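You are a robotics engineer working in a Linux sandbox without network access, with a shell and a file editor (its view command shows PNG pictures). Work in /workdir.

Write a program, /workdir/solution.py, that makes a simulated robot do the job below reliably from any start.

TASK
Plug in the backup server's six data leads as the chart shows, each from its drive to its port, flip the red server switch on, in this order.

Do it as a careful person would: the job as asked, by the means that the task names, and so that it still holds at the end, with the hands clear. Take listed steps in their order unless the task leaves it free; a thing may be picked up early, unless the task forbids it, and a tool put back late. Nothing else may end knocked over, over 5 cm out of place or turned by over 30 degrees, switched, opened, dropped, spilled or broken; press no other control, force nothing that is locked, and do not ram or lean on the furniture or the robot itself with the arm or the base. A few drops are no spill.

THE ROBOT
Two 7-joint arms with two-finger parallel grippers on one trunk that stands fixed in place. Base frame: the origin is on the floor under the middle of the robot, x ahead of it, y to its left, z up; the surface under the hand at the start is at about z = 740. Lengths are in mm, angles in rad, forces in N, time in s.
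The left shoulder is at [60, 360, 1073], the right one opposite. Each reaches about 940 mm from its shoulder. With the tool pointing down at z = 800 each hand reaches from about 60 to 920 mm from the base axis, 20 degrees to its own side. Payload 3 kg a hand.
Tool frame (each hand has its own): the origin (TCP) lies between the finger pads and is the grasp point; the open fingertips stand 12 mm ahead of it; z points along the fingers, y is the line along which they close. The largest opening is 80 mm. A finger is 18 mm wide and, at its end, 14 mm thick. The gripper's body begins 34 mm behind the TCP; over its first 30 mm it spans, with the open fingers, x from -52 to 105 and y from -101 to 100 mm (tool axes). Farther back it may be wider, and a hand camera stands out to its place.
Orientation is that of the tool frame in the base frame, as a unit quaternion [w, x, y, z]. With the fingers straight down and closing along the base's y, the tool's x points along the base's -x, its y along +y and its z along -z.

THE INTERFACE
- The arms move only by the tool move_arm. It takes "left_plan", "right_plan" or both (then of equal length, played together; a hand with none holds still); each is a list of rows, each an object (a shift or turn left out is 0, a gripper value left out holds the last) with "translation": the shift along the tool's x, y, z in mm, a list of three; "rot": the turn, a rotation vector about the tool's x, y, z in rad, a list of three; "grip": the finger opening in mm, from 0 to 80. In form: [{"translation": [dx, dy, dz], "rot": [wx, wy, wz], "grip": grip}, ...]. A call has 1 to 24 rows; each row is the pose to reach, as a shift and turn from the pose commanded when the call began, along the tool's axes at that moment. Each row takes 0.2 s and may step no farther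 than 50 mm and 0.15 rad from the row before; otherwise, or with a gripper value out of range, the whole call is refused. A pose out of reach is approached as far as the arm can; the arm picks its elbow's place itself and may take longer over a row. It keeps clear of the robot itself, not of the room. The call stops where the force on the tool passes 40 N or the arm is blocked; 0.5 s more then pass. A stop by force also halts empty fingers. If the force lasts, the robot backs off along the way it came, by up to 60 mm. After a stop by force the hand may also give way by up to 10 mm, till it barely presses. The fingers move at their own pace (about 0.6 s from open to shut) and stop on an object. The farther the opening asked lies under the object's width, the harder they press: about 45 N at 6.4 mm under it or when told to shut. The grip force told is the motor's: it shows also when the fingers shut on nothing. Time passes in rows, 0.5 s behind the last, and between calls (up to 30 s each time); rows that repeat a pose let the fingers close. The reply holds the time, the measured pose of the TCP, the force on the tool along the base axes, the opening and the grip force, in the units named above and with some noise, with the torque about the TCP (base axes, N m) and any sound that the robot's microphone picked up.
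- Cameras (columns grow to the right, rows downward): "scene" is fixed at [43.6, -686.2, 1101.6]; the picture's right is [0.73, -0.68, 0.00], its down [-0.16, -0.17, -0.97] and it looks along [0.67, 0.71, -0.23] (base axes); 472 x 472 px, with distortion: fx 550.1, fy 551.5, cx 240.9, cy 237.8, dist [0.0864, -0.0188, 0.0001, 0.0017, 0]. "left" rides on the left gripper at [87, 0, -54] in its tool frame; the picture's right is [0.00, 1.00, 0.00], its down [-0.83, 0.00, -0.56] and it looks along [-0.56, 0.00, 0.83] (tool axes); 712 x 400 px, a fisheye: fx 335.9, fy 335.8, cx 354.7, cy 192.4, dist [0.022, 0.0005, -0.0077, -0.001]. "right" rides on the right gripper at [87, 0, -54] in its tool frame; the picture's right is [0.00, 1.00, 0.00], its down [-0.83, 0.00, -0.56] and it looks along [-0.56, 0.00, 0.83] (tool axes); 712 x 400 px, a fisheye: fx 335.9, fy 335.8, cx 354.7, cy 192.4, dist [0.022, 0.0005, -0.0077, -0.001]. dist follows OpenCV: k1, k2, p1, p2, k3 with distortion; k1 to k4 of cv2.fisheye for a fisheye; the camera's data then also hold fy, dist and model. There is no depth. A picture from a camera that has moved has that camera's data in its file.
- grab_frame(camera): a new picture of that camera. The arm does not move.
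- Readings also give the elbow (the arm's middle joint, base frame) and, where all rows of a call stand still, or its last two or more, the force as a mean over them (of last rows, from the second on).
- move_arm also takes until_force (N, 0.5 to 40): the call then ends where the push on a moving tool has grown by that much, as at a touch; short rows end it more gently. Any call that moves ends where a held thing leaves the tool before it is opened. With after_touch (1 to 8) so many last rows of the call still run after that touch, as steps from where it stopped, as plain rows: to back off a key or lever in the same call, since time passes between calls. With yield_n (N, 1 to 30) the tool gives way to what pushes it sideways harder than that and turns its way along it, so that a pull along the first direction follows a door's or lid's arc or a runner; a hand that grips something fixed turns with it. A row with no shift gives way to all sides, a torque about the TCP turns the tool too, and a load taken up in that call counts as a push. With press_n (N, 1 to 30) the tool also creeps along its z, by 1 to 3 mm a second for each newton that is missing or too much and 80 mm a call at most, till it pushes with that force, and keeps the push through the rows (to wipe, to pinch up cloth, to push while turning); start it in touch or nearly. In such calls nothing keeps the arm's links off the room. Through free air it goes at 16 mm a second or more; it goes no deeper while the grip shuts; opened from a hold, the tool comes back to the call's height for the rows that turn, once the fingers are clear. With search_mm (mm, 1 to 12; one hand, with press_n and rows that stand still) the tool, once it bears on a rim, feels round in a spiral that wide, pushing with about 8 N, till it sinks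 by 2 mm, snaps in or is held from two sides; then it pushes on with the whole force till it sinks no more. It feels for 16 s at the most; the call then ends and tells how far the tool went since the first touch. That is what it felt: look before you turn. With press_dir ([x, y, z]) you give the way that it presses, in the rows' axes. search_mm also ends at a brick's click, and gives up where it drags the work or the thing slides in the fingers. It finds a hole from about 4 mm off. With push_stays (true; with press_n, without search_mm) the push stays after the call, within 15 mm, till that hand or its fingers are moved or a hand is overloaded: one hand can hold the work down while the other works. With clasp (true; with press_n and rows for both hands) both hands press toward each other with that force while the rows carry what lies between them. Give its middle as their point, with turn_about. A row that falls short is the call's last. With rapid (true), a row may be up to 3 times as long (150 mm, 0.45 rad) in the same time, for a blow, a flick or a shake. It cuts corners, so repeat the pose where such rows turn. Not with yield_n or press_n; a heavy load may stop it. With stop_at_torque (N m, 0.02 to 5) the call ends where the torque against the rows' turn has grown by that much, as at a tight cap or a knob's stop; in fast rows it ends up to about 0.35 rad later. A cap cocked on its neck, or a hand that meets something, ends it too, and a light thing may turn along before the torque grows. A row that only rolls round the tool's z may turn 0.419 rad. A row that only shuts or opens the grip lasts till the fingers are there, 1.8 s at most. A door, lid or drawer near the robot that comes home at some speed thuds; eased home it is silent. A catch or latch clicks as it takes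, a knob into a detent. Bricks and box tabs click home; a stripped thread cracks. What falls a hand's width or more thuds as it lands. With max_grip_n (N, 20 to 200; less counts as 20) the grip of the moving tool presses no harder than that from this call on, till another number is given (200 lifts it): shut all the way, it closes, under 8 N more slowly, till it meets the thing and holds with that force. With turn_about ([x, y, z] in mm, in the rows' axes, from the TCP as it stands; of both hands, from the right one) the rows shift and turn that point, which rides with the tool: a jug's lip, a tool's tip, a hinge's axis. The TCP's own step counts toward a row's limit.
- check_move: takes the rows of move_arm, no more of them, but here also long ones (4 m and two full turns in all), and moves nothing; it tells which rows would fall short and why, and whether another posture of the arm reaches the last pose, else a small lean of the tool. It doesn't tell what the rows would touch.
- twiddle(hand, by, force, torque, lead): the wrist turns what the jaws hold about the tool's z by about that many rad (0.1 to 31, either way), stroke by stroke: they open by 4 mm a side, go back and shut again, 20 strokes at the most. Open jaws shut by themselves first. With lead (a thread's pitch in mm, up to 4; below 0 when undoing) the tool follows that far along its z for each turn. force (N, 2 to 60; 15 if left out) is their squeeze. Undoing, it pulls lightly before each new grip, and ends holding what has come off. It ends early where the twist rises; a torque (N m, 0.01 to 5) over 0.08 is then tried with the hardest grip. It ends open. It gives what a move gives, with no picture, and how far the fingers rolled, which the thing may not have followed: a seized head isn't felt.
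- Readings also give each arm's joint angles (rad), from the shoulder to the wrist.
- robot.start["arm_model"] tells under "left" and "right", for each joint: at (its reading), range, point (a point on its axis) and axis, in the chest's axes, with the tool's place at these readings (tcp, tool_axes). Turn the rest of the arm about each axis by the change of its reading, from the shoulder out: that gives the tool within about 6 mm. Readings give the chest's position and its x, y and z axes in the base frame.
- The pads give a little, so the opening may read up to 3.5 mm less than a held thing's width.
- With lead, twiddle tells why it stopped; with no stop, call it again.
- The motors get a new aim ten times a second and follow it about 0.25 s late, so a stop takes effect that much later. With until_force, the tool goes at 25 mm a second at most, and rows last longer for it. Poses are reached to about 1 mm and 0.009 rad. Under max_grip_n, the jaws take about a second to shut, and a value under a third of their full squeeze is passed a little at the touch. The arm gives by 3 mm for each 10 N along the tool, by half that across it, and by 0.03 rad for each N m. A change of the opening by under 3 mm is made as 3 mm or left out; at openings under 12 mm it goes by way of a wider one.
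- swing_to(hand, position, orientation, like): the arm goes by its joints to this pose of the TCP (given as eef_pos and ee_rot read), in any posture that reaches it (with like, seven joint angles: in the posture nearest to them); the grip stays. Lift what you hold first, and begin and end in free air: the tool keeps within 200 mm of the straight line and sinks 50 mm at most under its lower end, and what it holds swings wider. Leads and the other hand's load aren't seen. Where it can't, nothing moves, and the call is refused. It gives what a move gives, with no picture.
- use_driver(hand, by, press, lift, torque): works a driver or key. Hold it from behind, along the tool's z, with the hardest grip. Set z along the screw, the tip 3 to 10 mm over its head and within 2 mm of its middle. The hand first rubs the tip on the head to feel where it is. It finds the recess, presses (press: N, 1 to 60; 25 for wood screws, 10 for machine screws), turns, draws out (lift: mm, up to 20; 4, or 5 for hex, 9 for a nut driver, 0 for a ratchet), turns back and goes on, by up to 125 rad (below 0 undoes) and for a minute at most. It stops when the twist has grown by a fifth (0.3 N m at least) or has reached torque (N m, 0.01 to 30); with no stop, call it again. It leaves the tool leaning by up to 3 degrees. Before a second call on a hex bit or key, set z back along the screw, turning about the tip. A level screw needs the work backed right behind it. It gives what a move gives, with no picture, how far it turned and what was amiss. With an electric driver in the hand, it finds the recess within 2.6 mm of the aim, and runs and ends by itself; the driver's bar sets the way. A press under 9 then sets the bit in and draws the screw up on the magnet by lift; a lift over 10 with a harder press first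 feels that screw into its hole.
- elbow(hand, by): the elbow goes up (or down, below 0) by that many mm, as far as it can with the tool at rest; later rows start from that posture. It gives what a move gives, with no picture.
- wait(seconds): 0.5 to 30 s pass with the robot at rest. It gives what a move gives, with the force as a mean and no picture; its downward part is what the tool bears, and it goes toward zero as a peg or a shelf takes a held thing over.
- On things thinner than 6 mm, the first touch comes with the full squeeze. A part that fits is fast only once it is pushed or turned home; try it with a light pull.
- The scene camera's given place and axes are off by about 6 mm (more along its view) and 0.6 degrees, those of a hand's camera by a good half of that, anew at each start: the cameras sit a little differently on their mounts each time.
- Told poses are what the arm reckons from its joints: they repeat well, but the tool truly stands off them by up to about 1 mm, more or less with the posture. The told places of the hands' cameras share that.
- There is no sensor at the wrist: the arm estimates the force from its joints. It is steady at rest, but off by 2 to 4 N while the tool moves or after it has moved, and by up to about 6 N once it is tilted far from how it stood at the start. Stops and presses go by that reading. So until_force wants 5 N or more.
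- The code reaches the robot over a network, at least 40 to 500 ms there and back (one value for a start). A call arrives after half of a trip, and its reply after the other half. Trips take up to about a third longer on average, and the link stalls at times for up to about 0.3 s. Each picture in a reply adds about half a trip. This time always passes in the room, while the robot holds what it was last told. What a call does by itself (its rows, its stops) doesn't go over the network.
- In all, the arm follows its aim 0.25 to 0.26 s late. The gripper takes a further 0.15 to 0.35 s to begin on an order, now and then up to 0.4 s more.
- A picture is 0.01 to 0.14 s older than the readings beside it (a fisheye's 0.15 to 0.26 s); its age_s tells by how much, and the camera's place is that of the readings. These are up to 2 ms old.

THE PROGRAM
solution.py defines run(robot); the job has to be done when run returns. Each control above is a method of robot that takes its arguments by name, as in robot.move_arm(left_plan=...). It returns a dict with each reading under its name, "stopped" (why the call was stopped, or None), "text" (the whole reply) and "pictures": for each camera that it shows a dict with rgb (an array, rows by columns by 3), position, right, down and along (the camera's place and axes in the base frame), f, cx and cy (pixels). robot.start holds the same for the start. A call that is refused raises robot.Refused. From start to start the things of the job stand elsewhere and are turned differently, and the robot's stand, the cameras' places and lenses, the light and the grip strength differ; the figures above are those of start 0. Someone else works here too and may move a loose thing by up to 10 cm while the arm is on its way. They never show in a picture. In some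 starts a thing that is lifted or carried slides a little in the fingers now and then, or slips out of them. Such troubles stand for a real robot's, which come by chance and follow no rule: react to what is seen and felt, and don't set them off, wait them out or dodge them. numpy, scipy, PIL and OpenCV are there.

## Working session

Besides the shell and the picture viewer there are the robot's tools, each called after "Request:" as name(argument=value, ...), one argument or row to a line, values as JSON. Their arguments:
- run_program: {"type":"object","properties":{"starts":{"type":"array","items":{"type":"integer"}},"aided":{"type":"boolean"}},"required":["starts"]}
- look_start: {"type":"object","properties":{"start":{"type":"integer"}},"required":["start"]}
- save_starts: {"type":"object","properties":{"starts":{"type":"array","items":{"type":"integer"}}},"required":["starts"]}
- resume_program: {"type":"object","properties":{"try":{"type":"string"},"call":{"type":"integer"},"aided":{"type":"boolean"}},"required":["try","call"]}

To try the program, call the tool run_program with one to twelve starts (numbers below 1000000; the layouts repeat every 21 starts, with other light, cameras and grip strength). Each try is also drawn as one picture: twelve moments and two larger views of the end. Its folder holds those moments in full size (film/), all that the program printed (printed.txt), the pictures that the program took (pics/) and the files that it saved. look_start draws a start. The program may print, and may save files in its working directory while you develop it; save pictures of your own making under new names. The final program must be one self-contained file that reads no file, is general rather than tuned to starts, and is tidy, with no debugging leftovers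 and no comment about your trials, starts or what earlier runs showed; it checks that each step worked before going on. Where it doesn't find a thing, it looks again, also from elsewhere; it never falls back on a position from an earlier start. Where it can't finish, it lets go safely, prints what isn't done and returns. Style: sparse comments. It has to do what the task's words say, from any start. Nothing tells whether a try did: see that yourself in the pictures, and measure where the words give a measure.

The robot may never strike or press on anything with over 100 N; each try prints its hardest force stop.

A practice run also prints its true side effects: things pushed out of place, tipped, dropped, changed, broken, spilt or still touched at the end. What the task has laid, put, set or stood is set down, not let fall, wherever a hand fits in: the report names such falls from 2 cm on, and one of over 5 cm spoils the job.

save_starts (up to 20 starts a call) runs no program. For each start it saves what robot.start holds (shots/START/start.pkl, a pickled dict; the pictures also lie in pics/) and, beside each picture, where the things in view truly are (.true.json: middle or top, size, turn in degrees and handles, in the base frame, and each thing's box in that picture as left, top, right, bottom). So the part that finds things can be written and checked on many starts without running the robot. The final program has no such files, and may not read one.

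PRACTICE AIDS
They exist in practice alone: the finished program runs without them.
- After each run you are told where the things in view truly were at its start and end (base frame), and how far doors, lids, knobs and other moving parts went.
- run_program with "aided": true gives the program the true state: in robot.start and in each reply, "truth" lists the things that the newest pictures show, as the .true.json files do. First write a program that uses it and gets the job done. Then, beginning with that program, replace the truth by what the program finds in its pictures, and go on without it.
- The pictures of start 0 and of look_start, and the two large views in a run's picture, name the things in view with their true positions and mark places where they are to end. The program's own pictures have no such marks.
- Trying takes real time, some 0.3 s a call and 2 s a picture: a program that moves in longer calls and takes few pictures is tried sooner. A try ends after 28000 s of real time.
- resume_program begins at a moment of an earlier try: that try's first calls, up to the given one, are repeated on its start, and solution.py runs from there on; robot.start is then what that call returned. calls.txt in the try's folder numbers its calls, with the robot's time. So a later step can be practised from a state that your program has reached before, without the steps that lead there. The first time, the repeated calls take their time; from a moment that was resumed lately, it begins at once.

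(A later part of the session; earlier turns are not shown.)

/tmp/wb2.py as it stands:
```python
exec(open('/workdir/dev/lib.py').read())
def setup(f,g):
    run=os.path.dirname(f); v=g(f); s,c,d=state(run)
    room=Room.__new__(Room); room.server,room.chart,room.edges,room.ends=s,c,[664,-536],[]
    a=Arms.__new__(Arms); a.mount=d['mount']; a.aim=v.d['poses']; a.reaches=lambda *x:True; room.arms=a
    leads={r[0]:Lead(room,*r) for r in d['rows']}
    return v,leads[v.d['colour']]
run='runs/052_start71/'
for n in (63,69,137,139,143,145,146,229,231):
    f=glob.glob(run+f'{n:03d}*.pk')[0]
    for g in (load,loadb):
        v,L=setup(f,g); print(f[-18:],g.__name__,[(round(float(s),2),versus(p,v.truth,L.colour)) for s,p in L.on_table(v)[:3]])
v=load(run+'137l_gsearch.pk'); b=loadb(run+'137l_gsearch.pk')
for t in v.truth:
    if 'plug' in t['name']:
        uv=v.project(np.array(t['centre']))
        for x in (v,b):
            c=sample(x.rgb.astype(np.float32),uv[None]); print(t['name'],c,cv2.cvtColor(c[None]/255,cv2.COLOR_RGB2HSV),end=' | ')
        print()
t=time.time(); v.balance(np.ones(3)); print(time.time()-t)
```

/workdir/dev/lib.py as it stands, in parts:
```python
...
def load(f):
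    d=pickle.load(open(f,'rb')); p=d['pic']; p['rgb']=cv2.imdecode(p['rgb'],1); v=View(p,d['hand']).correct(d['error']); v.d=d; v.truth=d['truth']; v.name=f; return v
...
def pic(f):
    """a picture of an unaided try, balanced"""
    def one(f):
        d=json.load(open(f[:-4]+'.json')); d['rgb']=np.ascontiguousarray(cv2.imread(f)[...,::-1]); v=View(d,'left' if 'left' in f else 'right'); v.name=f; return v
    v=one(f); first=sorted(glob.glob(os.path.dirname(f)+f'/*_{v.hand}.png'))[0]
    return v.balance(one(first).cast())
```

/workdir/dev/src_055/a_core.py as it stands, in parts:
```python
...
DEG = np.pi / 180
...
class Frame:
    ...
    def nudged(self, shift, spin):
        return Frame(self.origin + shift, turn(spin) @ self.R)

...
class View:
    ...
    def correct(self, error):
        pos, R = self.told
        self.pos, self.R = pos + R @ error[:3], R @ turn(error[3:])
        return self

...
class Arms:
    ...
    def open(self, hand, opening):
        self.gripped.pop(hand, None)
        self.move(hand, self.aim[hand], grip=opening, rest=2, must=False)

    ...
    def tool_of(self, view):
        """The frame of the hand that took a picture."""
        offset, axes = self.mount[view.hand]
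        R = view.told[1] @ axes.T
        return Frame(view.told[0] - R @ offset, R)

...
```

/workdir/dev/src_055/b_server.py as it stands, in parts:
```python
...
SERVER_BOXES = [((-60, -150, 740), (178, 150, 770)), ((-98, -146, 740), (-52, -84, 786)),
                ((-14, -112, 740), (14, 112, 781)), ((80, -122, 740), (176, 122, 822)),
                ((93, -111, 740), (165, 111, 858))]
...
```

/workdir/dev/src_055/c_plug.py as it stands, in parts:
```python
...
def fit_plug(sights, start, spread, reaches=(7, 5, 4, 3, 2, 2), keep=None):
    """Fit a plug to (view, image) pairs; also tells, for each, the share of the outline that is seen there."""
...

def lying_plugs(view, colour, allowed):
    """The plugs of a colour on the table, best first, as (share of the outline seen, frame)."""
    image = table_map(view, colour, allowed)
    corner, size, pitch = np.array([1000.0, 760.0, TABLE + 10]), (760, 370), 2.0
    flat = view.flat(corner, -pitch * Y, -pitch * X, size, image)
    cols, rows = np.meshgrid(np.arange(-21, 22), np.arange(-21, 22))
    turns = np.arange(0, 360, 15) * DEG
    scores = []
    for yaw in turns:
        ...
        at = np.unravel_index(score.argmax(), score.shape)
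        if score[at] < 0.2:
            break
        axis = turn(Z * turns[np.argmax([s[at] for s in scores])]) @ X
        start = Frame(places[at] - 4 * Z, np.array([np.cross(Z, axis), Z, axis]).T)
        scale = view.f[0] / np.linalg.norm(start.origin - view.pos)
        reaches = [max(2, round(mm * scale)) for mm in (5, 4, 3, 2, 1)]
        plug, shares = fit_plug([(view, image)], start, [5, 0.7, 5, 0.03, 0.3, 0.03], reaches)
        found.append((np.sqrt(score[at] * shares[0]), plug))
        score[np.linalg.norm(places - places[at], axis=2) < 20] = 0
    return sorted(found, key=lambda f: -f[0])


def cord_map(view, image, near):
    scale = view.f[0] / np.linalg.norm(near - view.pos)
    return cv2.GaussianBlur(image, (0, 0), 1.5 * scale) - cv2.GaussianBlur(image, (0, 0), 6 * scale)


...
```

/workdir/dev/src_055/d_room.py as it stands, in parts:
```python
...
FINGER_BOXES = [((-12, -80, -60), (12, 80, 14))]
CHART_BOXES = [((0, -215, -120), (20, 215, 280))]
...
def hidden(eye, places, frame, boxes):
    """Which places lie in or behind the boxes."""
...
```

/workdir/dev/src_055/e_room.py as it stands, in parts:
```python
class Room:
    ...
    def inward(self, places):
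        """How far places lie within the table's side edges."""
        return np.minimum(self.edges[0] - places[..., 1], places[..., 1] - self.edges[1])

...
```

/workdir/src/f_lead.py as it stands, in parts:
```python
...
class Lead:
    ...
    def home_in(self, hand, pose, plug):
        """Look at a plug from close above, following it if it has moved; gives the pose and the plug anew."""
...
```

View /workdir/v/a.png

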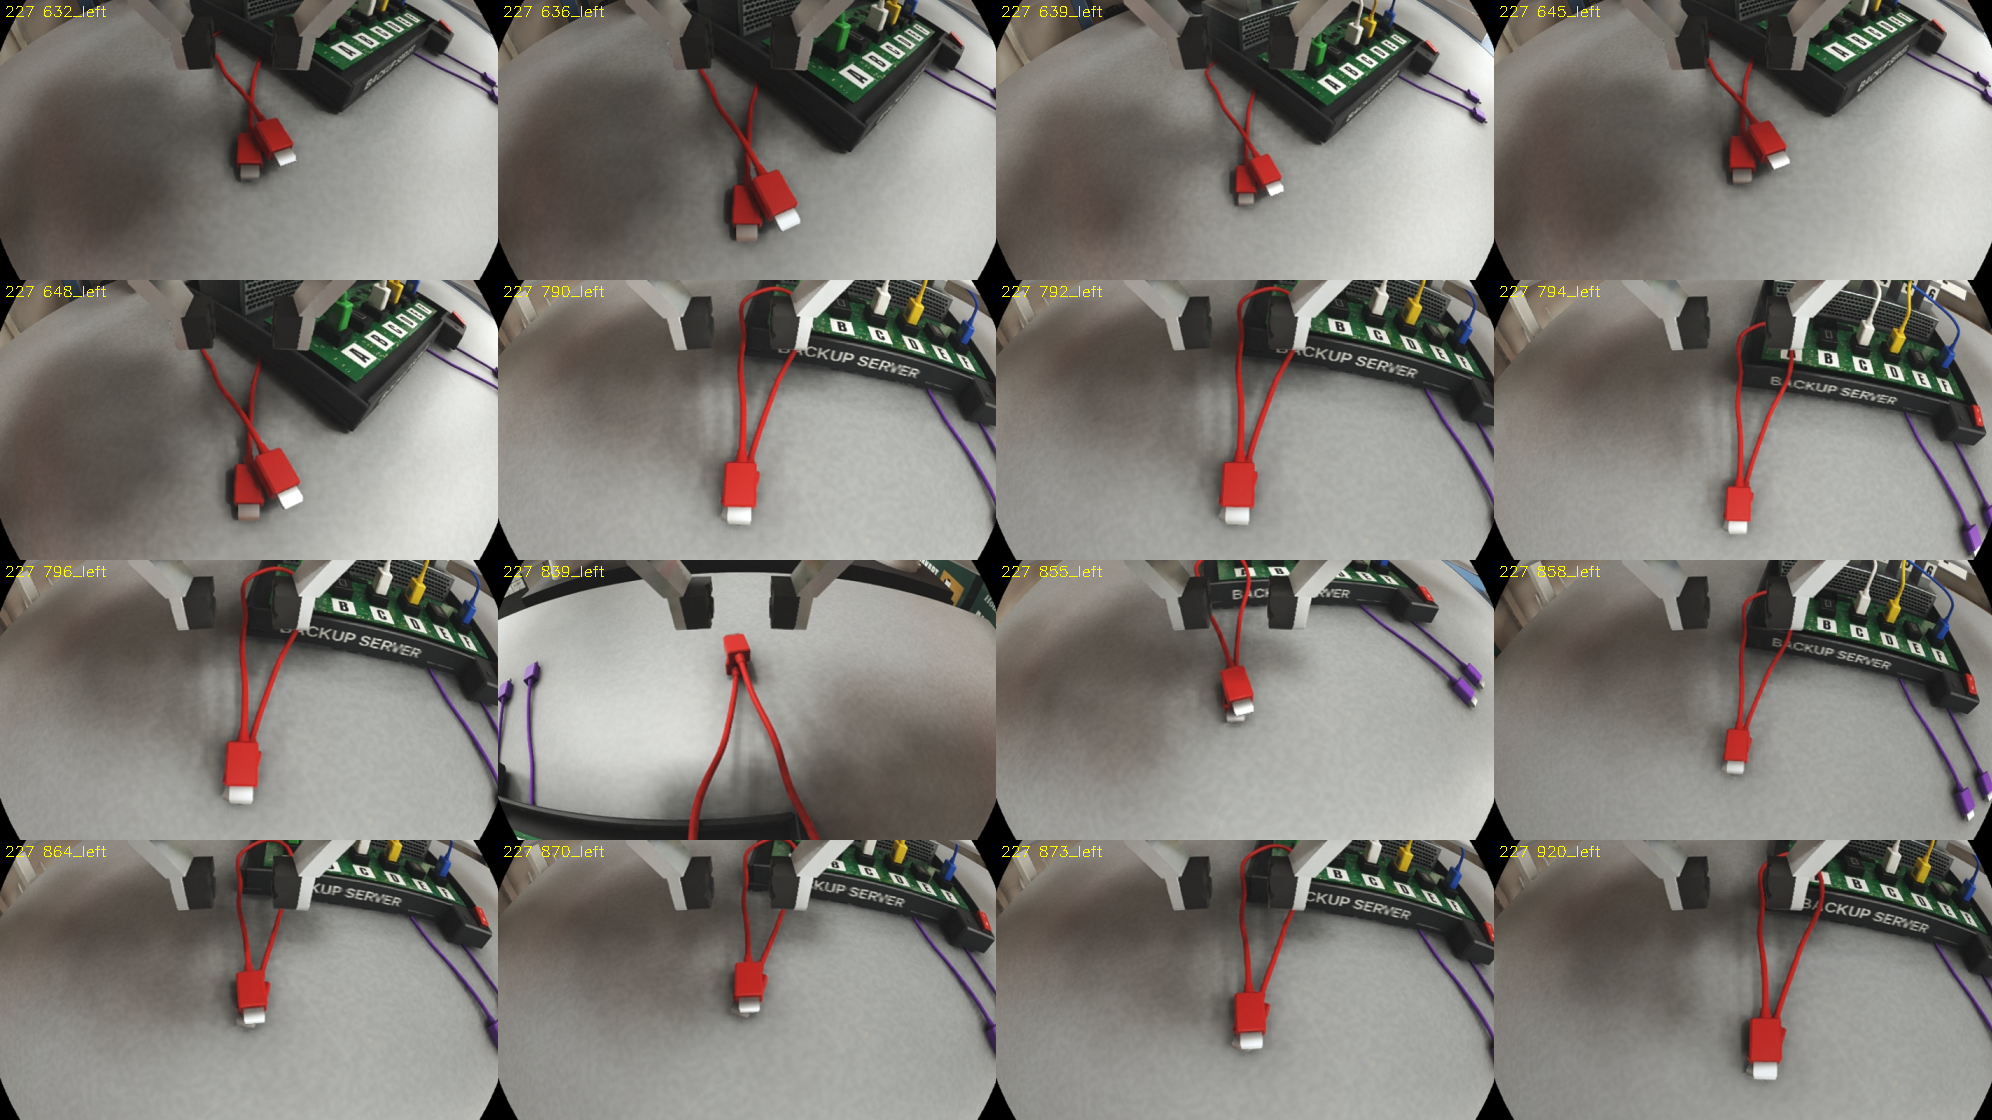

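```bash
cd /workdir; cat > /tmp/rs.py <<'EOF'
exec(open('/workdir/dev/lib.py').read())
src=open('/workdir/src/c_plug.py').read(); src=src[src.index('def lying_plugs'):src.index('def cord_map')]
src=src.replace("        found.append((np.sqrt(score[at] * shares[0]), plug))",'''        up = start.nudged((view.pos - start.origin) * 11 / (view.pos[2] - start.origin[2]), 0 * Z)
        up, more = fit_plug([(view, image)], up, [5, 3, 5, 0.1, 0.3, 0.1], reaches)
        found.append((np.sqrt(score[at] * shares[0]), plug, np.sqrt(score[at] * more[0]), up, score[at]))''')
exec(src)
ERR={'055':np.r_[-3.1,-1.9,6.5,np.array([0.2,0.4,-0.4])*DEG]}
if len(sys.argv)==1:
  ims=[]
  for run,ns in (('055',(599,602,608,611)),('060',(632,636,639,645,648,790,794,855,858,864,870,873,920,924))):
    for n in ns:
        v=pic(f'runs/{run}_start227/pics/{n}_left.png').correct(ERR['055'])
        pl=lying_plugs(v,'red',lambda p:(p[...,1]>0)&(p[...,0]>300)&(p[...,0]<590)&(p[...,1]<300))
        pl=[x for x in pl if max(x[0],x[2])>0.42]
        print(run,n,*[f"| t{t:.2f} flat {s:.2f} {p.origin.round()} up {s2:.2f} {q.origin.round()}" for s,p,s2,q,t in pl])
else:
    exec(open('/tmp/wb2.py').read().split("run='runs")[0].split('\n',1)[1])
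    out=[]
    for f in sorted(f for r in ('049','052','053') for f in glob.glob(f'runs/{r}_*/*home_in.pk'))[int(sys.argv[1])::2]:
        try: v,L=setup(f,load if '053' in f else loadb)
        except Exception: continue
        ts=[t for t in v.truth or [] if t['name']==L.colour+' plug']
        if not ts: continue
        screens=((L.server,SERVER_BOXES),(L.room.chart,CHART_BOXES),(L.arms.tool_of(v),FINGER_BOXES))
        al=lambda p:(p[...,0]>300)&(p[...,0]<900)&(L.room.inward(p)>15)&~np.any([hidden(v.pos,p,*s) for s in screens],0)
        for s,p,s2,q,t in lying_plugs(v,L.colour,al):
            if np.linalg.norm(p.origin-v.pos)<260:
                tt=min(ts,key=lambda t:np.linalg.norm(t['centre']-p.origin)); out.append((f,s,s2,q.origin[2],np.linalg.norm((tt['centre']-p.origin)[:2]),tt['centre'][2]))
    pickle.dump(out,open(f'/tmp/rs{sys.argv[1]}.pk','wb'))
EOF
python3 /tmp/rs.py; (python3 /tmp/rs.py 0 &) ; python3 /tmp/rs.py 1; sleep 8; python3 - <<'EOF'
import pickle,numpy as np
o=sum([pickle.load(open(f'/tmp/rs{i}.pk','rb')) for i in (0,1)],[]); print(len(o),sum(x[4]<8 for x in o))
for x in o:
    if x[2]>max(x[1]+0.04,0.5): print(x[0][5:],np.round(x[1:],2))
EOF
```

```text
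055 599 | t0.83 flat 0.66 [550. 167. 746.] up 0.43 [547. 163. 758.]
055 602 | t0.76 flat 0.67 [551. 167. 746.] up 0.71 [547. 169. 753.] | t0.64 flat 0.54 [551. 147. 746.] up 0.50 [554. 152. 758.] | t0.39 flat 0.41 [549. 147. 746.] up 0.47 [544. 154. 758.]
055 608 | t0.80 flat 0.80 [560. 182. 747.] up 0.83 [556. 183. 753.] | t0.68 flat 0.76 [547. 163. 747.] up 0.78 [544. 165. 753.]
055 611 | t0.71 flat 0.77 [548. 163. 747.] up 0.77 [546. 165. 751.] | t0.80 flat 0.71 [560. 181. 747.] up 0.81 [558. 184. 754.]
060 632 | t0.76 flat 0.66 [551. 167. 746.] up 0.72 [547. 169. 753.] | t0.65 flat 0.51 [553. 146. 746.] up 0.48 [553. 153. 759.] | t0.39 flat 0.42 [550. 147. 746.] up 0.48 [544. 154. 759.]
060 636 | t0.75 flat 0.65 [551. 167. 746.] up 0.72 [549. 168. 753.]
060 639 | t0.76 flat 0.70 [551. 167. 746.] up 0.71 [547. 169. 755.] | t0.70 flat 0.59 [549. 148. 746.] up 0.65 [544. 154. 758.]
060 645 | t0.61 flat 0.60 [551. 167. 746.] up 0.66 [547. 170. 754.] | t0.76 flat 0.58 [550. 147. 746.] up 0.67 [544. 153. 758.]
060 648 | t0.75 flat 0.66 [551. 167. 746.] up 0.72 [549. 168. 753.] | t0.42 flat 0.42 [549. 148. 746.] up 0.52 [545. 153. 759.]
060 790 | t0.42 flat 0.45 [480.  55. 746.] up 0.46 [460.  54. 756.] | t1.00 flat 0.39 [422.  50. 746.] up 0.91 [420.  48. 761.] | t0.61 flat 0.32 [424.  50. 746.] up 0.56 [422.  49. 760.]
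060 794 | t0.45 flat 0.48 [480.  55. 746.] up 0.48 [471.  54. 757.] | t1.00 flat 0.47 [421.  49. 746.] up 0.90 [420.  48. 762.] | t0.50 flat 0.42 [582.  42. 746.] up 0.43 [578.  43. 759.] | t0.56 flat 0.35 [429.  52. 746.] up 0.50 [421.  49. 763.]
060 855 | t1.00 flat 0.60 [434.  49. 746.] up 0.84 [418.  48. 762.] | t0.45 flat 0.49 [486.  54. 746.] up 0.46 [461.  51. 756.] | t0.57 flat 0.38 [447.  50. 746.] up 0.59 [424.  49. 759.]
060 858 | t1.00 flat 0.58 [427.  52. 746.] up 0.85 [418.  47. 764.] | t0.41 flat 0.46 [464.  54. 746.] up 0.39 [469.  53. 759.] | t0.63 flat 0.43 [427.  52. 746.] up 0.58 [422.  49. 759.]
060 864 | t0.99 flat 0.72 [429.  53. 746.] up 0.89 [417.  49. 763.]
060 870 | t1.00 flat 0.72 [428.  55. 746.] up 0.88 [414.  50. 765.] | t0.61 flat 0.48 [439.  55. 746.] up 0.45 [435.  54. 753.]
060 873 | t1.00 flat 0.63 [425.  54. 746.] up 0.89 [416.  50. 763.] | t0.59 flat 0.45 [439.  55. 746.] up 0.41 [421.  51. 758.]
060 920 | t0.94 flat 0.43 [416.  58. 746.] up 0.76 [417.  58. 759.] | t0.60 flat 0.17 [406.  56. 746.] up 0.45 [404.  55. 760.]
060 924 | t0.93 flat 0.51 [417.  58. 746.] up 0.77 [417.  58. 759.] | t0.60 flat 0.47 [414.  57. 746.] up 0.48 [409.  56. 760.]
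1131 505
049_start100/017r_bhome_in.pk [9.3000e-01 9.8000e-01 7.5321e+02 1.0000e-01 7.4600e+02]
049_start100/136l_rhome_in.pk [8.9000e-01 9.6000e-01 7.5258e+02 4.4000e-01 7.4600e+02]
049_start101/106r_yhome_in.pk [  0.86   0.98 754.53   1.24 746.  ]
049_start101/106r_yhome_in.pk [8.5000e-01 9.8000e-01 7.5501e+02 6.7000e-01 7.4600e+02]
049_start101/130l_rhome_in.pk [8.4000e-01 9.6000e-01 7.5432e+02 5.7000e-01 7.4600e+02]
049_start118/043l_whome_in.pk [6.5000e-01 7.0000e-01 7.5003e+02 1.5100e+00 7.4600e+02]
049_start118/098r_yhome_in.pk [  0.85   0.98 754.69   0.82 746.  ]
049_start118/098r_yhome_in.pk [  0.83   0.97 754.87   1.36 746.  ]
049_start122/111r_yhome_in.pk [  0.77   0.86 753.73   1.49 746.  ]
049_start122/111r_yhome_in.pk [  0.77   0.83 754.15   1.38 746.  ]
049_start122/146l_rhome_in.pk [9.1000e-01 9.6000e-01 7.5192e+02 2.3000e-01 7.4600e+02]
049_start65/043l_whome_in.pk [5.4000e-01 6.1000e-01 7.5422e+02 4.8000e-01 7.4600e+02]
049_start65/101r_yhome_in.pk [  0.85   0.97 755.08   0.85 746.  ]
049_start65/101r_yhome_in.pk [  0.84   0.97 755.27   1.08 746.  ]
049_start65/101r_yhome_in.pk [3.7000e-01 6.2000e-01 7.5428e+02 1.2860e+01 7.4600e+02]
049_start69/130l_rhome_in.pk [9.300e-01 9.900e-01 7.532e+02 1.700e-01 7.460e+02]
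049_start81/105r_yhome_in.pk [  0.89   0.98 754.12   1.32 746.  ]
049_start81/105r_yhome_in.pk [  0.88   0.98 754.2    1.93 746.  ]
049_start84/134l_rhome_in.pk [8.800e-01 9.900e-01 7.544e+02 6.600e-01 7.460e+02]
049_start99/043l_whome_in.pk [4.9000e-01 5.6000e-01 7.5401e+02 2.0644e+02 7.4700e+02]
049_start99/101r_yhome_in.pk [7.4000e-01 8.8000e-01 7.5527e+02 1.4800e+00 7.4600e+02]
049_start99/101r_yhome_in.pk [4.9000e-01 5.4000e-01 7.5616e+02 1.9800e+00 7.4600e+02]
052_start115/098r_yhome_in.pk [  0.81   0.98 754.97   0.79 746.  ]
052_start115/122l_rhome_in.pk [  0.84   0.96 754.64   0.85 746.  ]
052_start139/107r_yhome_in.pk [  0.88   0.98 754.38   0.93 746.  ]
052_start139/107r_yhome_in.pk [  0.87   0.99 754.41   1.36 746.  ]
052_start139/139l_rhome_in.pk [  0.91   0.96 753.41   0.77 746.  ]
052_start64/103r_yhome_in.pk [8.6000e-01 9.9000e-01 7.5582e+02 2.2000e-01 7.4600e+02]
052_start64/103r_yhome_in.pk [3.700e-01 5.900e-01 7.553e+02 8.250e+00 7.460e+02]
052_start70/122l_rhome_in.pk [9.0000e-01 9.7000e-01 7.5451e+02 6.7000e-01 7.4600e+02]
052_start71/070l_whome_in.pk [5.6000e-01 7.1000e-01 7.5821e+02 8.6890e+01 7.4600e+02]
052_start71/072l_whome_in.pk [6.7000e-01 7.4000e-01 7.5676e+02 8.8050e+01 7.4600e+02]
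052_start71/082l_whome_in.pk [7.3000e-01 7.7000e-01 7.5552e+02 8.4560e+01 7.4600e+02]
052_start71/094l_whome_in.pk [6.3000e-01 6.8000e-01 7.4921e+02 8.1000e-01 7.4600e+02]
052_start71/094l_whome_in.pk [6.2000e-01 6.8000e-01 7.5483e+02 8.7060e+01 7.4600e+02]
052_start71/128l_whome_in.pk [6.0000e-01 7.0000e-01 7.5581e+02 8.6940e+01 7.4600e+02]
052_start71/130l_whome_in.pk [6.3000e-01 7.1000e-01 7.5697e+02 8.6370e+01 7.4600e+02]
052_start71/146l_ghome_in.pk [3.7000e-01 5.9000e-01 7.4941e+02 1.2840e+01 7.4600e+02]
052_start71/148l_ghome_in.pk [3.8000e-01 5.9000e-01 7.4976e+02 1.3590e+01 7.4600e+02]
052_start71/158l_ghome_in.pk [3.5000e-01 5.9000e-01 7.5004e+02 1.2380e+01 7.4600e+02]
052_start71/160l_ghome_in.pk [3.7000e-01 5.9000e-01 7.4947e+02 1.4480e+01 7.4600e+02]
052_start71/196l_ghome_in.pk [3.6000e-01 5.5000e-01 7.5073e+02 1.2910e+01 7.4600e+02]
052_start71/231l_rhome_in.pk [9.1000e-01 9.8000e-01 7.5392e+02 5.8000e-01 7.4600e+02]
052_start71/231l_rhome_in.pk [  0.83   0.95 755.6    1.03 746.  ]
052_start71/231l_rhome_in.pk [6.1000e-01 7.0000e-01 7.5439e+02 8.8000e-01 7.4600e+02]
052_start71/241l_rhome_in.pk [8.7000e-01 9.7000e-01 7.5491e+02 2.9000e-01 7.4600e+02]
052_start71/243l_rhome_in.pk [9.4000e-01 9.9000e-01 7.5481e+02 4.0000e-02 7.4600e+02]
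052_start71/253l_rhome_in.pk [8.4000e-01 9.6000e-01 7.5557e+02 4.5000e-01 7.4600e+02]
052_start71/255l_rhome_in.pk [9.3000e-01 9.8000e-01 7.5486e+02 1.6000e-01 7.4600e+02]
052_start71/265l_rhome_in.pk [8.9000e-01 9.7000e-01 7.5439e+02 5.0000e-01 7.4600e+02]
052_start71/265l_rhome_in.pk [8.3000e-01 9.4000e-01 7.5555e+02 7.1000e-01 7.4600e+02]
052_start71/265l_rhome_in.pk [6.400e-01 7.300e-01 7.546e+02 6.900e-01 7.460e+02]
052_start71/267l_rhome_in.pk [9.1000e-01 9.8000e-01 7.5571e+02 2.6000e-01 7.4600e+02]
052_start71/277l_rhome_in.pk [8.700e-01 9.800e-01 7.548e+02 3.100e-01 7.460e+02]
052_start71/277l_rhome_in.pk [3.6000e-01 6.1000e-01 7.5314e+02 1.3480e+01 7.4600e+02]
052_start71/289l_rhome_in.pk [9.0000e-01 9.8000e-01 7.5407e+02 7.4000e-01 7.4600e+02]
052_start71/289l_rhome_in.pk [  0.86   0.94 755.23   0.8  746.  ]
052_start71/291l_rhome_in.pk [9.4000e-01 9.8000e-01 7.5548e+02 1.9000e-01 7.4600e+02]
052_start72/017r_bhome_in.pk [9.3000e-01 9.9000e-01 7.5322e+02 3.6000e-01 7.4600e+02]
052_start72/102r_yhome_in.pk [  0.93   0.98 753.11   0.91 746.  ]
052_start72/102r_yhome_in.pk [8.7000e-01 9.9000e-01 7.5488e+02 6.1000e-01 7.4600e+02]
052_start72/137l_rhome_in.pk [8.8000e-01 9.7000e-01 7.5443e+02 3.5000e-01 7.4600e+02]
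052_start72/139l_rhome_in.pk [8.9000e-01 9.6000e-01 7.5413e+02 1.0000e-02 7.4600e+02]
052_start75/136l_rhome_in.pk [9.2000e-01 9.7000e-01 7.5349e+02 2.9000e-01 7.4600e+02]
052_start75/136l_rhome_in.pk [  0.89   0.97 754.05   1.19 746.  ]
052_start98/017r_bhome_in.pk [3.1000e-01 5.6000e-01 7.5075e+02 1.0870e+01 7.4600e+02]
053_start136/114r_yhome_in.pk [  0.92   0.99 753.46   0.9  746.  ]
053_start136/114r_yhome_in.pk [  0.88   0.98 754.66   1.44 746.  ]
053_start142/101r_yhome_in.pk [8.4000e-01 9.7000e-01 7.5503e+02 3.3000e-01 7.4600e+02]
053_start142/101r_yhome_in.pk [  0.79   0.97 755.78   1.02 746.  ]
053_start163/044l_whome_in.pk [6.2000e-01 6.8000e-01 7.4921e+02 3.0000e-01 7.4600e+02]
053_start163/099r_yhome_in.pk [  0.86   0.97 754.34   1.05 746.  ]
053_start163/099r_yhome_in.pk [7.6000e-01 9.6000e-01 7.5605e+02 5.0000e-02 7.4600e+02]
053_start71/043l_whome_in.pk [5.8000e-01 6.8000e-01 7.5684e+02 8.6220e+01 7.4600e+02]
053_start71/109r_yhome_in.pk [  0.9    0.98 753.74   1.12 746.  ]
053_start71/109r_yhome_in.pk [  0.85   0.99 754.47   0.83 746.  ]
053_start92/044l_whome_in.pk [5.7000e-01 7.4000e-01 7.5694e+02 8.6820e+01 7.4600e+02]
053_start92/044l_whome_in.pk [5.0000e-01 5.6000e-01 7.5522e+02 1.3657e+02 7.4600e+02]
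053_start92/108r_yhome_in.pk [9.1000e-01 9.8000e-01 7.5369e+02 7.5000e-01 7.4600e+02]
053_start92/108r_yhome_in.pk [7.9000e-01 9.8000e-01 7.5548e+02 5.6000e-01 7.4600e+02]
049_start100/047l_whome_in.pk [  0.79   0.83 745.1    1.06 746.  ]
049_start100/104r_yhome_in.pk [  0.88   0.97 754.99   0.88 746.  ]
049_start100/104r_yhome_in.pk [8.500e-01 9.800e-01 7.544e+02 7.000e-02 7.460e+02]
049_start100/104r_yhome_in.pk [3.1000e-01 5.5000e-01 7.5314e+02 1.1490e+01 7.4600e+02]
049_start101/129l_rhome_in.pk [8.800e-01 9.300e-01 7.531e+02 4.600e-01 7.460e+02]
049_start101/131l_rhome_in.pk [  0.92   0.98 754.06   0.87 746.  ]
049_start101/131l_rhome_in.pk [8.6000e-01 9.4000e-01 7.5546e+02 4.8000e-01 7.4600e+02]
049_start118/121l_rhome_in.pk [  0.87   0.97 753.5    1.88 746.  ]
049_start122/079l_ghome_in.pk [3.7000e-01 5.0000e-01 7.5117e+02 1.4860e+01 7.4600e+02]
049_start122/143l_rhome_in.pk [5.600e-01 6.200e-01 7.578e+02 9.910e+00 7.580e+02]
049_start122/145l_rhome_in.pk [7.1000e-01 7.8000e-01 7.5371e+02 8.3000e-01 7.4600e+02]
049_start67/043l_whome_in.pk [5.7000e-01 6.1000e-01 7.4798e+02 8.2000e-01 7.4600e+02]
049_start67/098r_yhome_in.pk [  0.89   0.98 753.7    0.82 746.  ]
049_start69/104r_yhome_in.pk [8.9000e-01 9.6000e-01 7.5486e+02 5.2000e-01 7.4600e+02]
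049_start69/104r_yhome_in.pk [  0.88   0.98 754.69   1.33 746.  ]
049_start79/112r_yhome_in.pk [8.6000e-01 9.7000e-01 7.5486e+02 4.8000e-01 7.4600e+02]
049_start79/112r_yhome_in.pk [8.2000e-01 9.7000e-01 7.5531e+02 6.8000e-01 7.4600e+02]
049_start81/017r_bhome_in.pk [  0.93   0.97 753.7    1.54 746.  ]
049_start84/017r_bhome_in.pk [3.6000e-01 5.7000e-01 7.5338e+02 1.1470e+01 7.4600e+02]
049_start84/105r_yhome_in.pk [  0.78   0.99 755.7    1.56 746.  ]
049_start84/105r_yhome_in.pk [  0.78   0.95 755.48   1.66 746.  ]
049_start84/105r_yhome_in.pk [3.6000e-01 5.1000e-01 7.6447e+02 7.2000e-01 7.4600e+02]
049_start99/017r_bhome_in.pk [  0.92   0.99 753.17   0.95 746.  ]
049_start99/124l_rhome_in.pk [9.3000e-01 9.9000e-01 7.5311e+02 5.4000e-01 7.4600e+02]
052_start115/017r_bhome_in.pk [9.4000e-01 9.8000e-01 7.5252e+02 6.9000e-01 7.4600e+02]
052_start115/099r_yhome_in.pk [  0.88   0.97 753.47   1.2  746.  ]
052_start115/099r_yhome_in.pk [  0.84   0.96 755.69   1.15 746.  ]
052_start121/043l_whome_in.pk [6.2000e-01 6.7000e-01 7.5389e+02 3.1000e-01 7.4600e+02]
052_start121/101r_yhome_in.pk [  0.85   0.98 754.51   1.89 746.  ]
052_start121/101r_yhome_in.pk [  0.8    0.98 755.01   1.2  746.  ]
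052_start139/047l_whome_in.pk [6.3000e-01 7.0000e-01 7.4963e+02 1.9200e+00 7.4600e+02]
052_start139/106r_yhome_in.pk [9.0000e-01 9.8000e-01 7.5401e+02 5.9000e-01 7.4600e+02]
052_start139/136l_rhome_in.pk [  0.93   0.98 752.76   0.88 746.  ]
052_start139/142l_rhome_in.pk [  0.88   0.97 753.15   0.88 746.  ]
052_start64/104r_yhome_in.pk [8.7000e-01 9.8000e-01 7.5447e+02 4.3000e-01 7.4600e+02]
052_start64/104r_yhome_in.pk [  0.83   0.96 756.14   0.88 746.  ]
052_start70/099r_yhome_in.pk [  0.9    0.98 753.31   1.5  746.  ]
052_start70/099r_yhome_in.pk [  0.82   0.96 754.48   0.9  746.  ]
052_start71/069l_whome_in.pk [6.5000e-01 6.9000e-01 7.4906e+02 1.0800e+00 7.4600e+02]
052_start71/069l_whome_in.pk [6.200e-01 7.200e-01 7.577e+02 8.682e+01 7.460e+02]
052_start71/091l_whome_in.pk [6.1000e-01 6.7000e-01 7.5669e+02 8.6760e+01 7.4600e+02]
052_start71/103l_whome_in.pk [7.200e-01 7.800e-01 7.565e+02 8.473e+01 7.460e+02]
052_start71/127l_whome_in.pk [6.1000e-01 6.6000e-01 7.5594e+02 8.5960e+01 7.4600e+02]
052_start71/145l_ghome_in.pk [3.8000e-01 5.8000e-01 7.4966e+02 1.3020e+01 7.4600e+02]
052_start71/157l_ghome_in.pk [3.600e-01 6.000e-01 7.501e+02 1.203e+01 7.460e+02]
052_start71/159l_ghome_in.pk [3.8000e-01 5.1000e-01 7.5284e+02 1.2350e+01 7.4600e+02]
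052_start71/205r_yhome_in.pk [  0.93   0.98 753.22   1.02 746.  ]
052_start71/205r_yhome_in.pk [8.400e-01 9.900e-01 7.546e+02 5.500e-01 7.460e+02]
052_start71/232l_rhome_in.pk [8.9000e-01 9.8000e-01 7.5452e+02 6.7000e-01 7.4600e+02]
052_start71/232l_rhome_in.pk [  0.79   0.92 755.99   0.85 746.  ]
052_start71/232l_rhome_in.pk [5.6000e-01 6.3000e-01 7.5509e+02 2.9000e-01 7.4600e+02]
052_start71/234l_rhome_in.pk [  0.89   0.97 754.59   1.   746.  ]
052_start71/234l_rhome_in.pk [  0.84   0.92 754.95   0.84 746.  ]
052_start71/234l_rhome_in.pk [6.2000e-01 6.9000e-01 7.5401e+02 6.7000e-01 7.4600e+02]
052_start71/242l_rhome_in.pk [8.9000e-01 9.7000e-01 7.5461e+02 3.8000e-01 7.4600e+02]
052_start71/244l_rhome_in.pk [8.8000e-01 9.6000e-01 7.5453e+02 4.1000e-01 7.4600e+02]
052_start71/254l_rhome_in.pk [8.500e-01 9.700e-01 7.551e+02 4.500e-01 7.460e+02]
052_start71/256l_rhome_in.pk [8.3000e-01 9.8000e-01 7.5579e+02 4.5000e-01 7.4600e+02]
052_start71/266l_rhome_in.pk [8.9000e-01 9.8000e-01 7.5447e+02 5.4000e-01 7.4600e+02]
052_start71/266l_rhome_in.pk [8.4000e-01 9.4000e-01 7.5534e+02 5.8000e-01 7.4600e+02]
052_start71/266l_rhome_in.pk [5.9000e-01 6.7000e-01 7.5455e+02 5.1000e-01 7.4600e+02]
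052_start71/268l_rhome_in.pk [8.8000e-01 9.4000e-01 7.5464e+02 4.3000e-01 7.4600e+02]
052_start71/268l_rhome_in.pk [8.7000e-01 9.8000e-01 7.5503e+02 5.2000e-01 7.4600e+02]
052_start71/278l_rhome_in.pk [8.7000e-01 9.7000e-01 7.5511e+02 5.6000e-01 7.4600e+02]
052_start71/280l_rhome_in.pk [8.5000e-01 9.6000e-01 7.5555e+02 3.4000e-01 7.4600e+02]
052_start71/290l_rhome_in.pk [9.1000e-01 9.8000e-01 7.5387e+02 7.5000e-01 7.4600e+02]
052_start71/290l_rhome_in.pk [8.8000e-01 9.5000e-01 7.5502e+02 6.2000e-01 7.4600e+02]
052_start71/290l_rhome_in.pk [6.5000e-01 7.2000e-01 7.5389e+02 5.7000e-01 7.4600e+02]
052_start71/292l_rhome_in.pk [9.1000e-01 9.8000e-01 7.5415e+02 6.0000e-01 7.4600e+02]
052_start71/292l_rhome_in.pk [8.6000e-01 9.5000e-01 7.5519e+02 3.6000e-01 7.4600e+02]
052_start71/292l_rhome_in.pk [5.8000e-01 6.7000e-01 7.5479e+02 2.4000e-01 7.4600e+02]
052_start72/101r_yhome_in.pk [8.1000e-01 9.7000e-01 7.5495e+02 2.9000e-01 7.4600e+02]
052_start72/136l_rhome_in.pk [9.0000e-01 9.7000e-01 7.5419e+02 7.5000e-01 7.4600e+02]
052_start72/138l_rhome_in.pk [9.0000e-01 9.7000e-01 7.5595e+02 7.1000e-01 7.4600e+02]
052_start74/043l_whome_in.pk [5.7000e-01 6.3000e-01 7.4863e+02 9.0000e-01 7.4600e+02]
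052_start74/107r_yhome_in.pk [8.5000e-01 9.7000e-01 7.5485e+02 7.0000e-01 7.4600e+02]
052_start74/107r_yhome_in.pk [8.5000e-01 9.8000e-01 7.5473e+02 6.7000e-01 7.4600e+02]
052_start75/109r_yhome_in.pk [  0.93   0.99 753.88   1.59 746.  ]
052_start79/102r_yhome_in.pk [8.6000e-01 9.7000e-01 7.5459e+02 3.3000e-01 7.4600e+02]
052_start79/102r_yhome_in.pk [  0.83   0.96 755.23   0.91 746.  ]
052_start98/113r_yhome_in.pk [  0.91   0.97 754.3    1.77 746.  ]
052_start98/113r_yhome_in.pk [  0.86   0.96 755.53   2.16 746.  ]
053_start121/117r_yhome_in.pk [  0.85   0.98 754.24   1.6  746.  ]
053_start121/117r_yhome_in.pk [  0.8    0.96 755.01   0.95 746.  ]
053_start136/143l_rhome_in.pk [  0.88   0.96 754.81   0.93 746.  ]
053_start142/124l_rhome_in.pk [9.5000e-01 9.9000e-01 7.5198e+02 2.8000e-01 7.4600e+02]
053_start71/132l_rhome_in.pk [  0.88   0.96 755.32   1.2  746.  ]
053_start92/082l_ghome_in.pk [3.6000e-01 5.7000e-01 7.5213e+02 1.3800e+01 7.4600e+02]
053_start92/137l_rhome_in.pk [9.1000e-01 9.7000e-01 7.5365e+02 5.3000e-01 7.4600e+02]
```

```bash
cd /workdir && md5sum solution.py dev/solution_055.py && diff -r src dev/src_055; wc -l solution.py; ls
```

```text
ce158c4ccfb47f8c64eedacadbfff759  solution.py
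ce158c4ccfb47f8c64eedacadbfff759  dev/solution_055.py
diff -r src/f_lead.py dev/src_055/f_lead.py
90c90
<                           if seen > min(share - 0.15, 0.65) and 12 < np.linalg.norm(other.origin - plug.origin) < 90]
---
>                           if seen > 0.65 and 12 < np.linalg.norm(other.origin - plug.origin) < 90]
338c338
<         shifts = lattice([0], np.arange(-3, 3.1, 0.5), np.arange(-8, 8.1, 0.5)) @ [ray, *axes[1:]]
---
>         shifts = lattice([0], np.arange(-1, 1.1, 0.5), np.arange(-8, 8.1, 0.5)) @ [ray, *axes[1:]]
1640 solution.py
__pycache__
dev
pics
runs
shots
solution.py
src
start0
v
```

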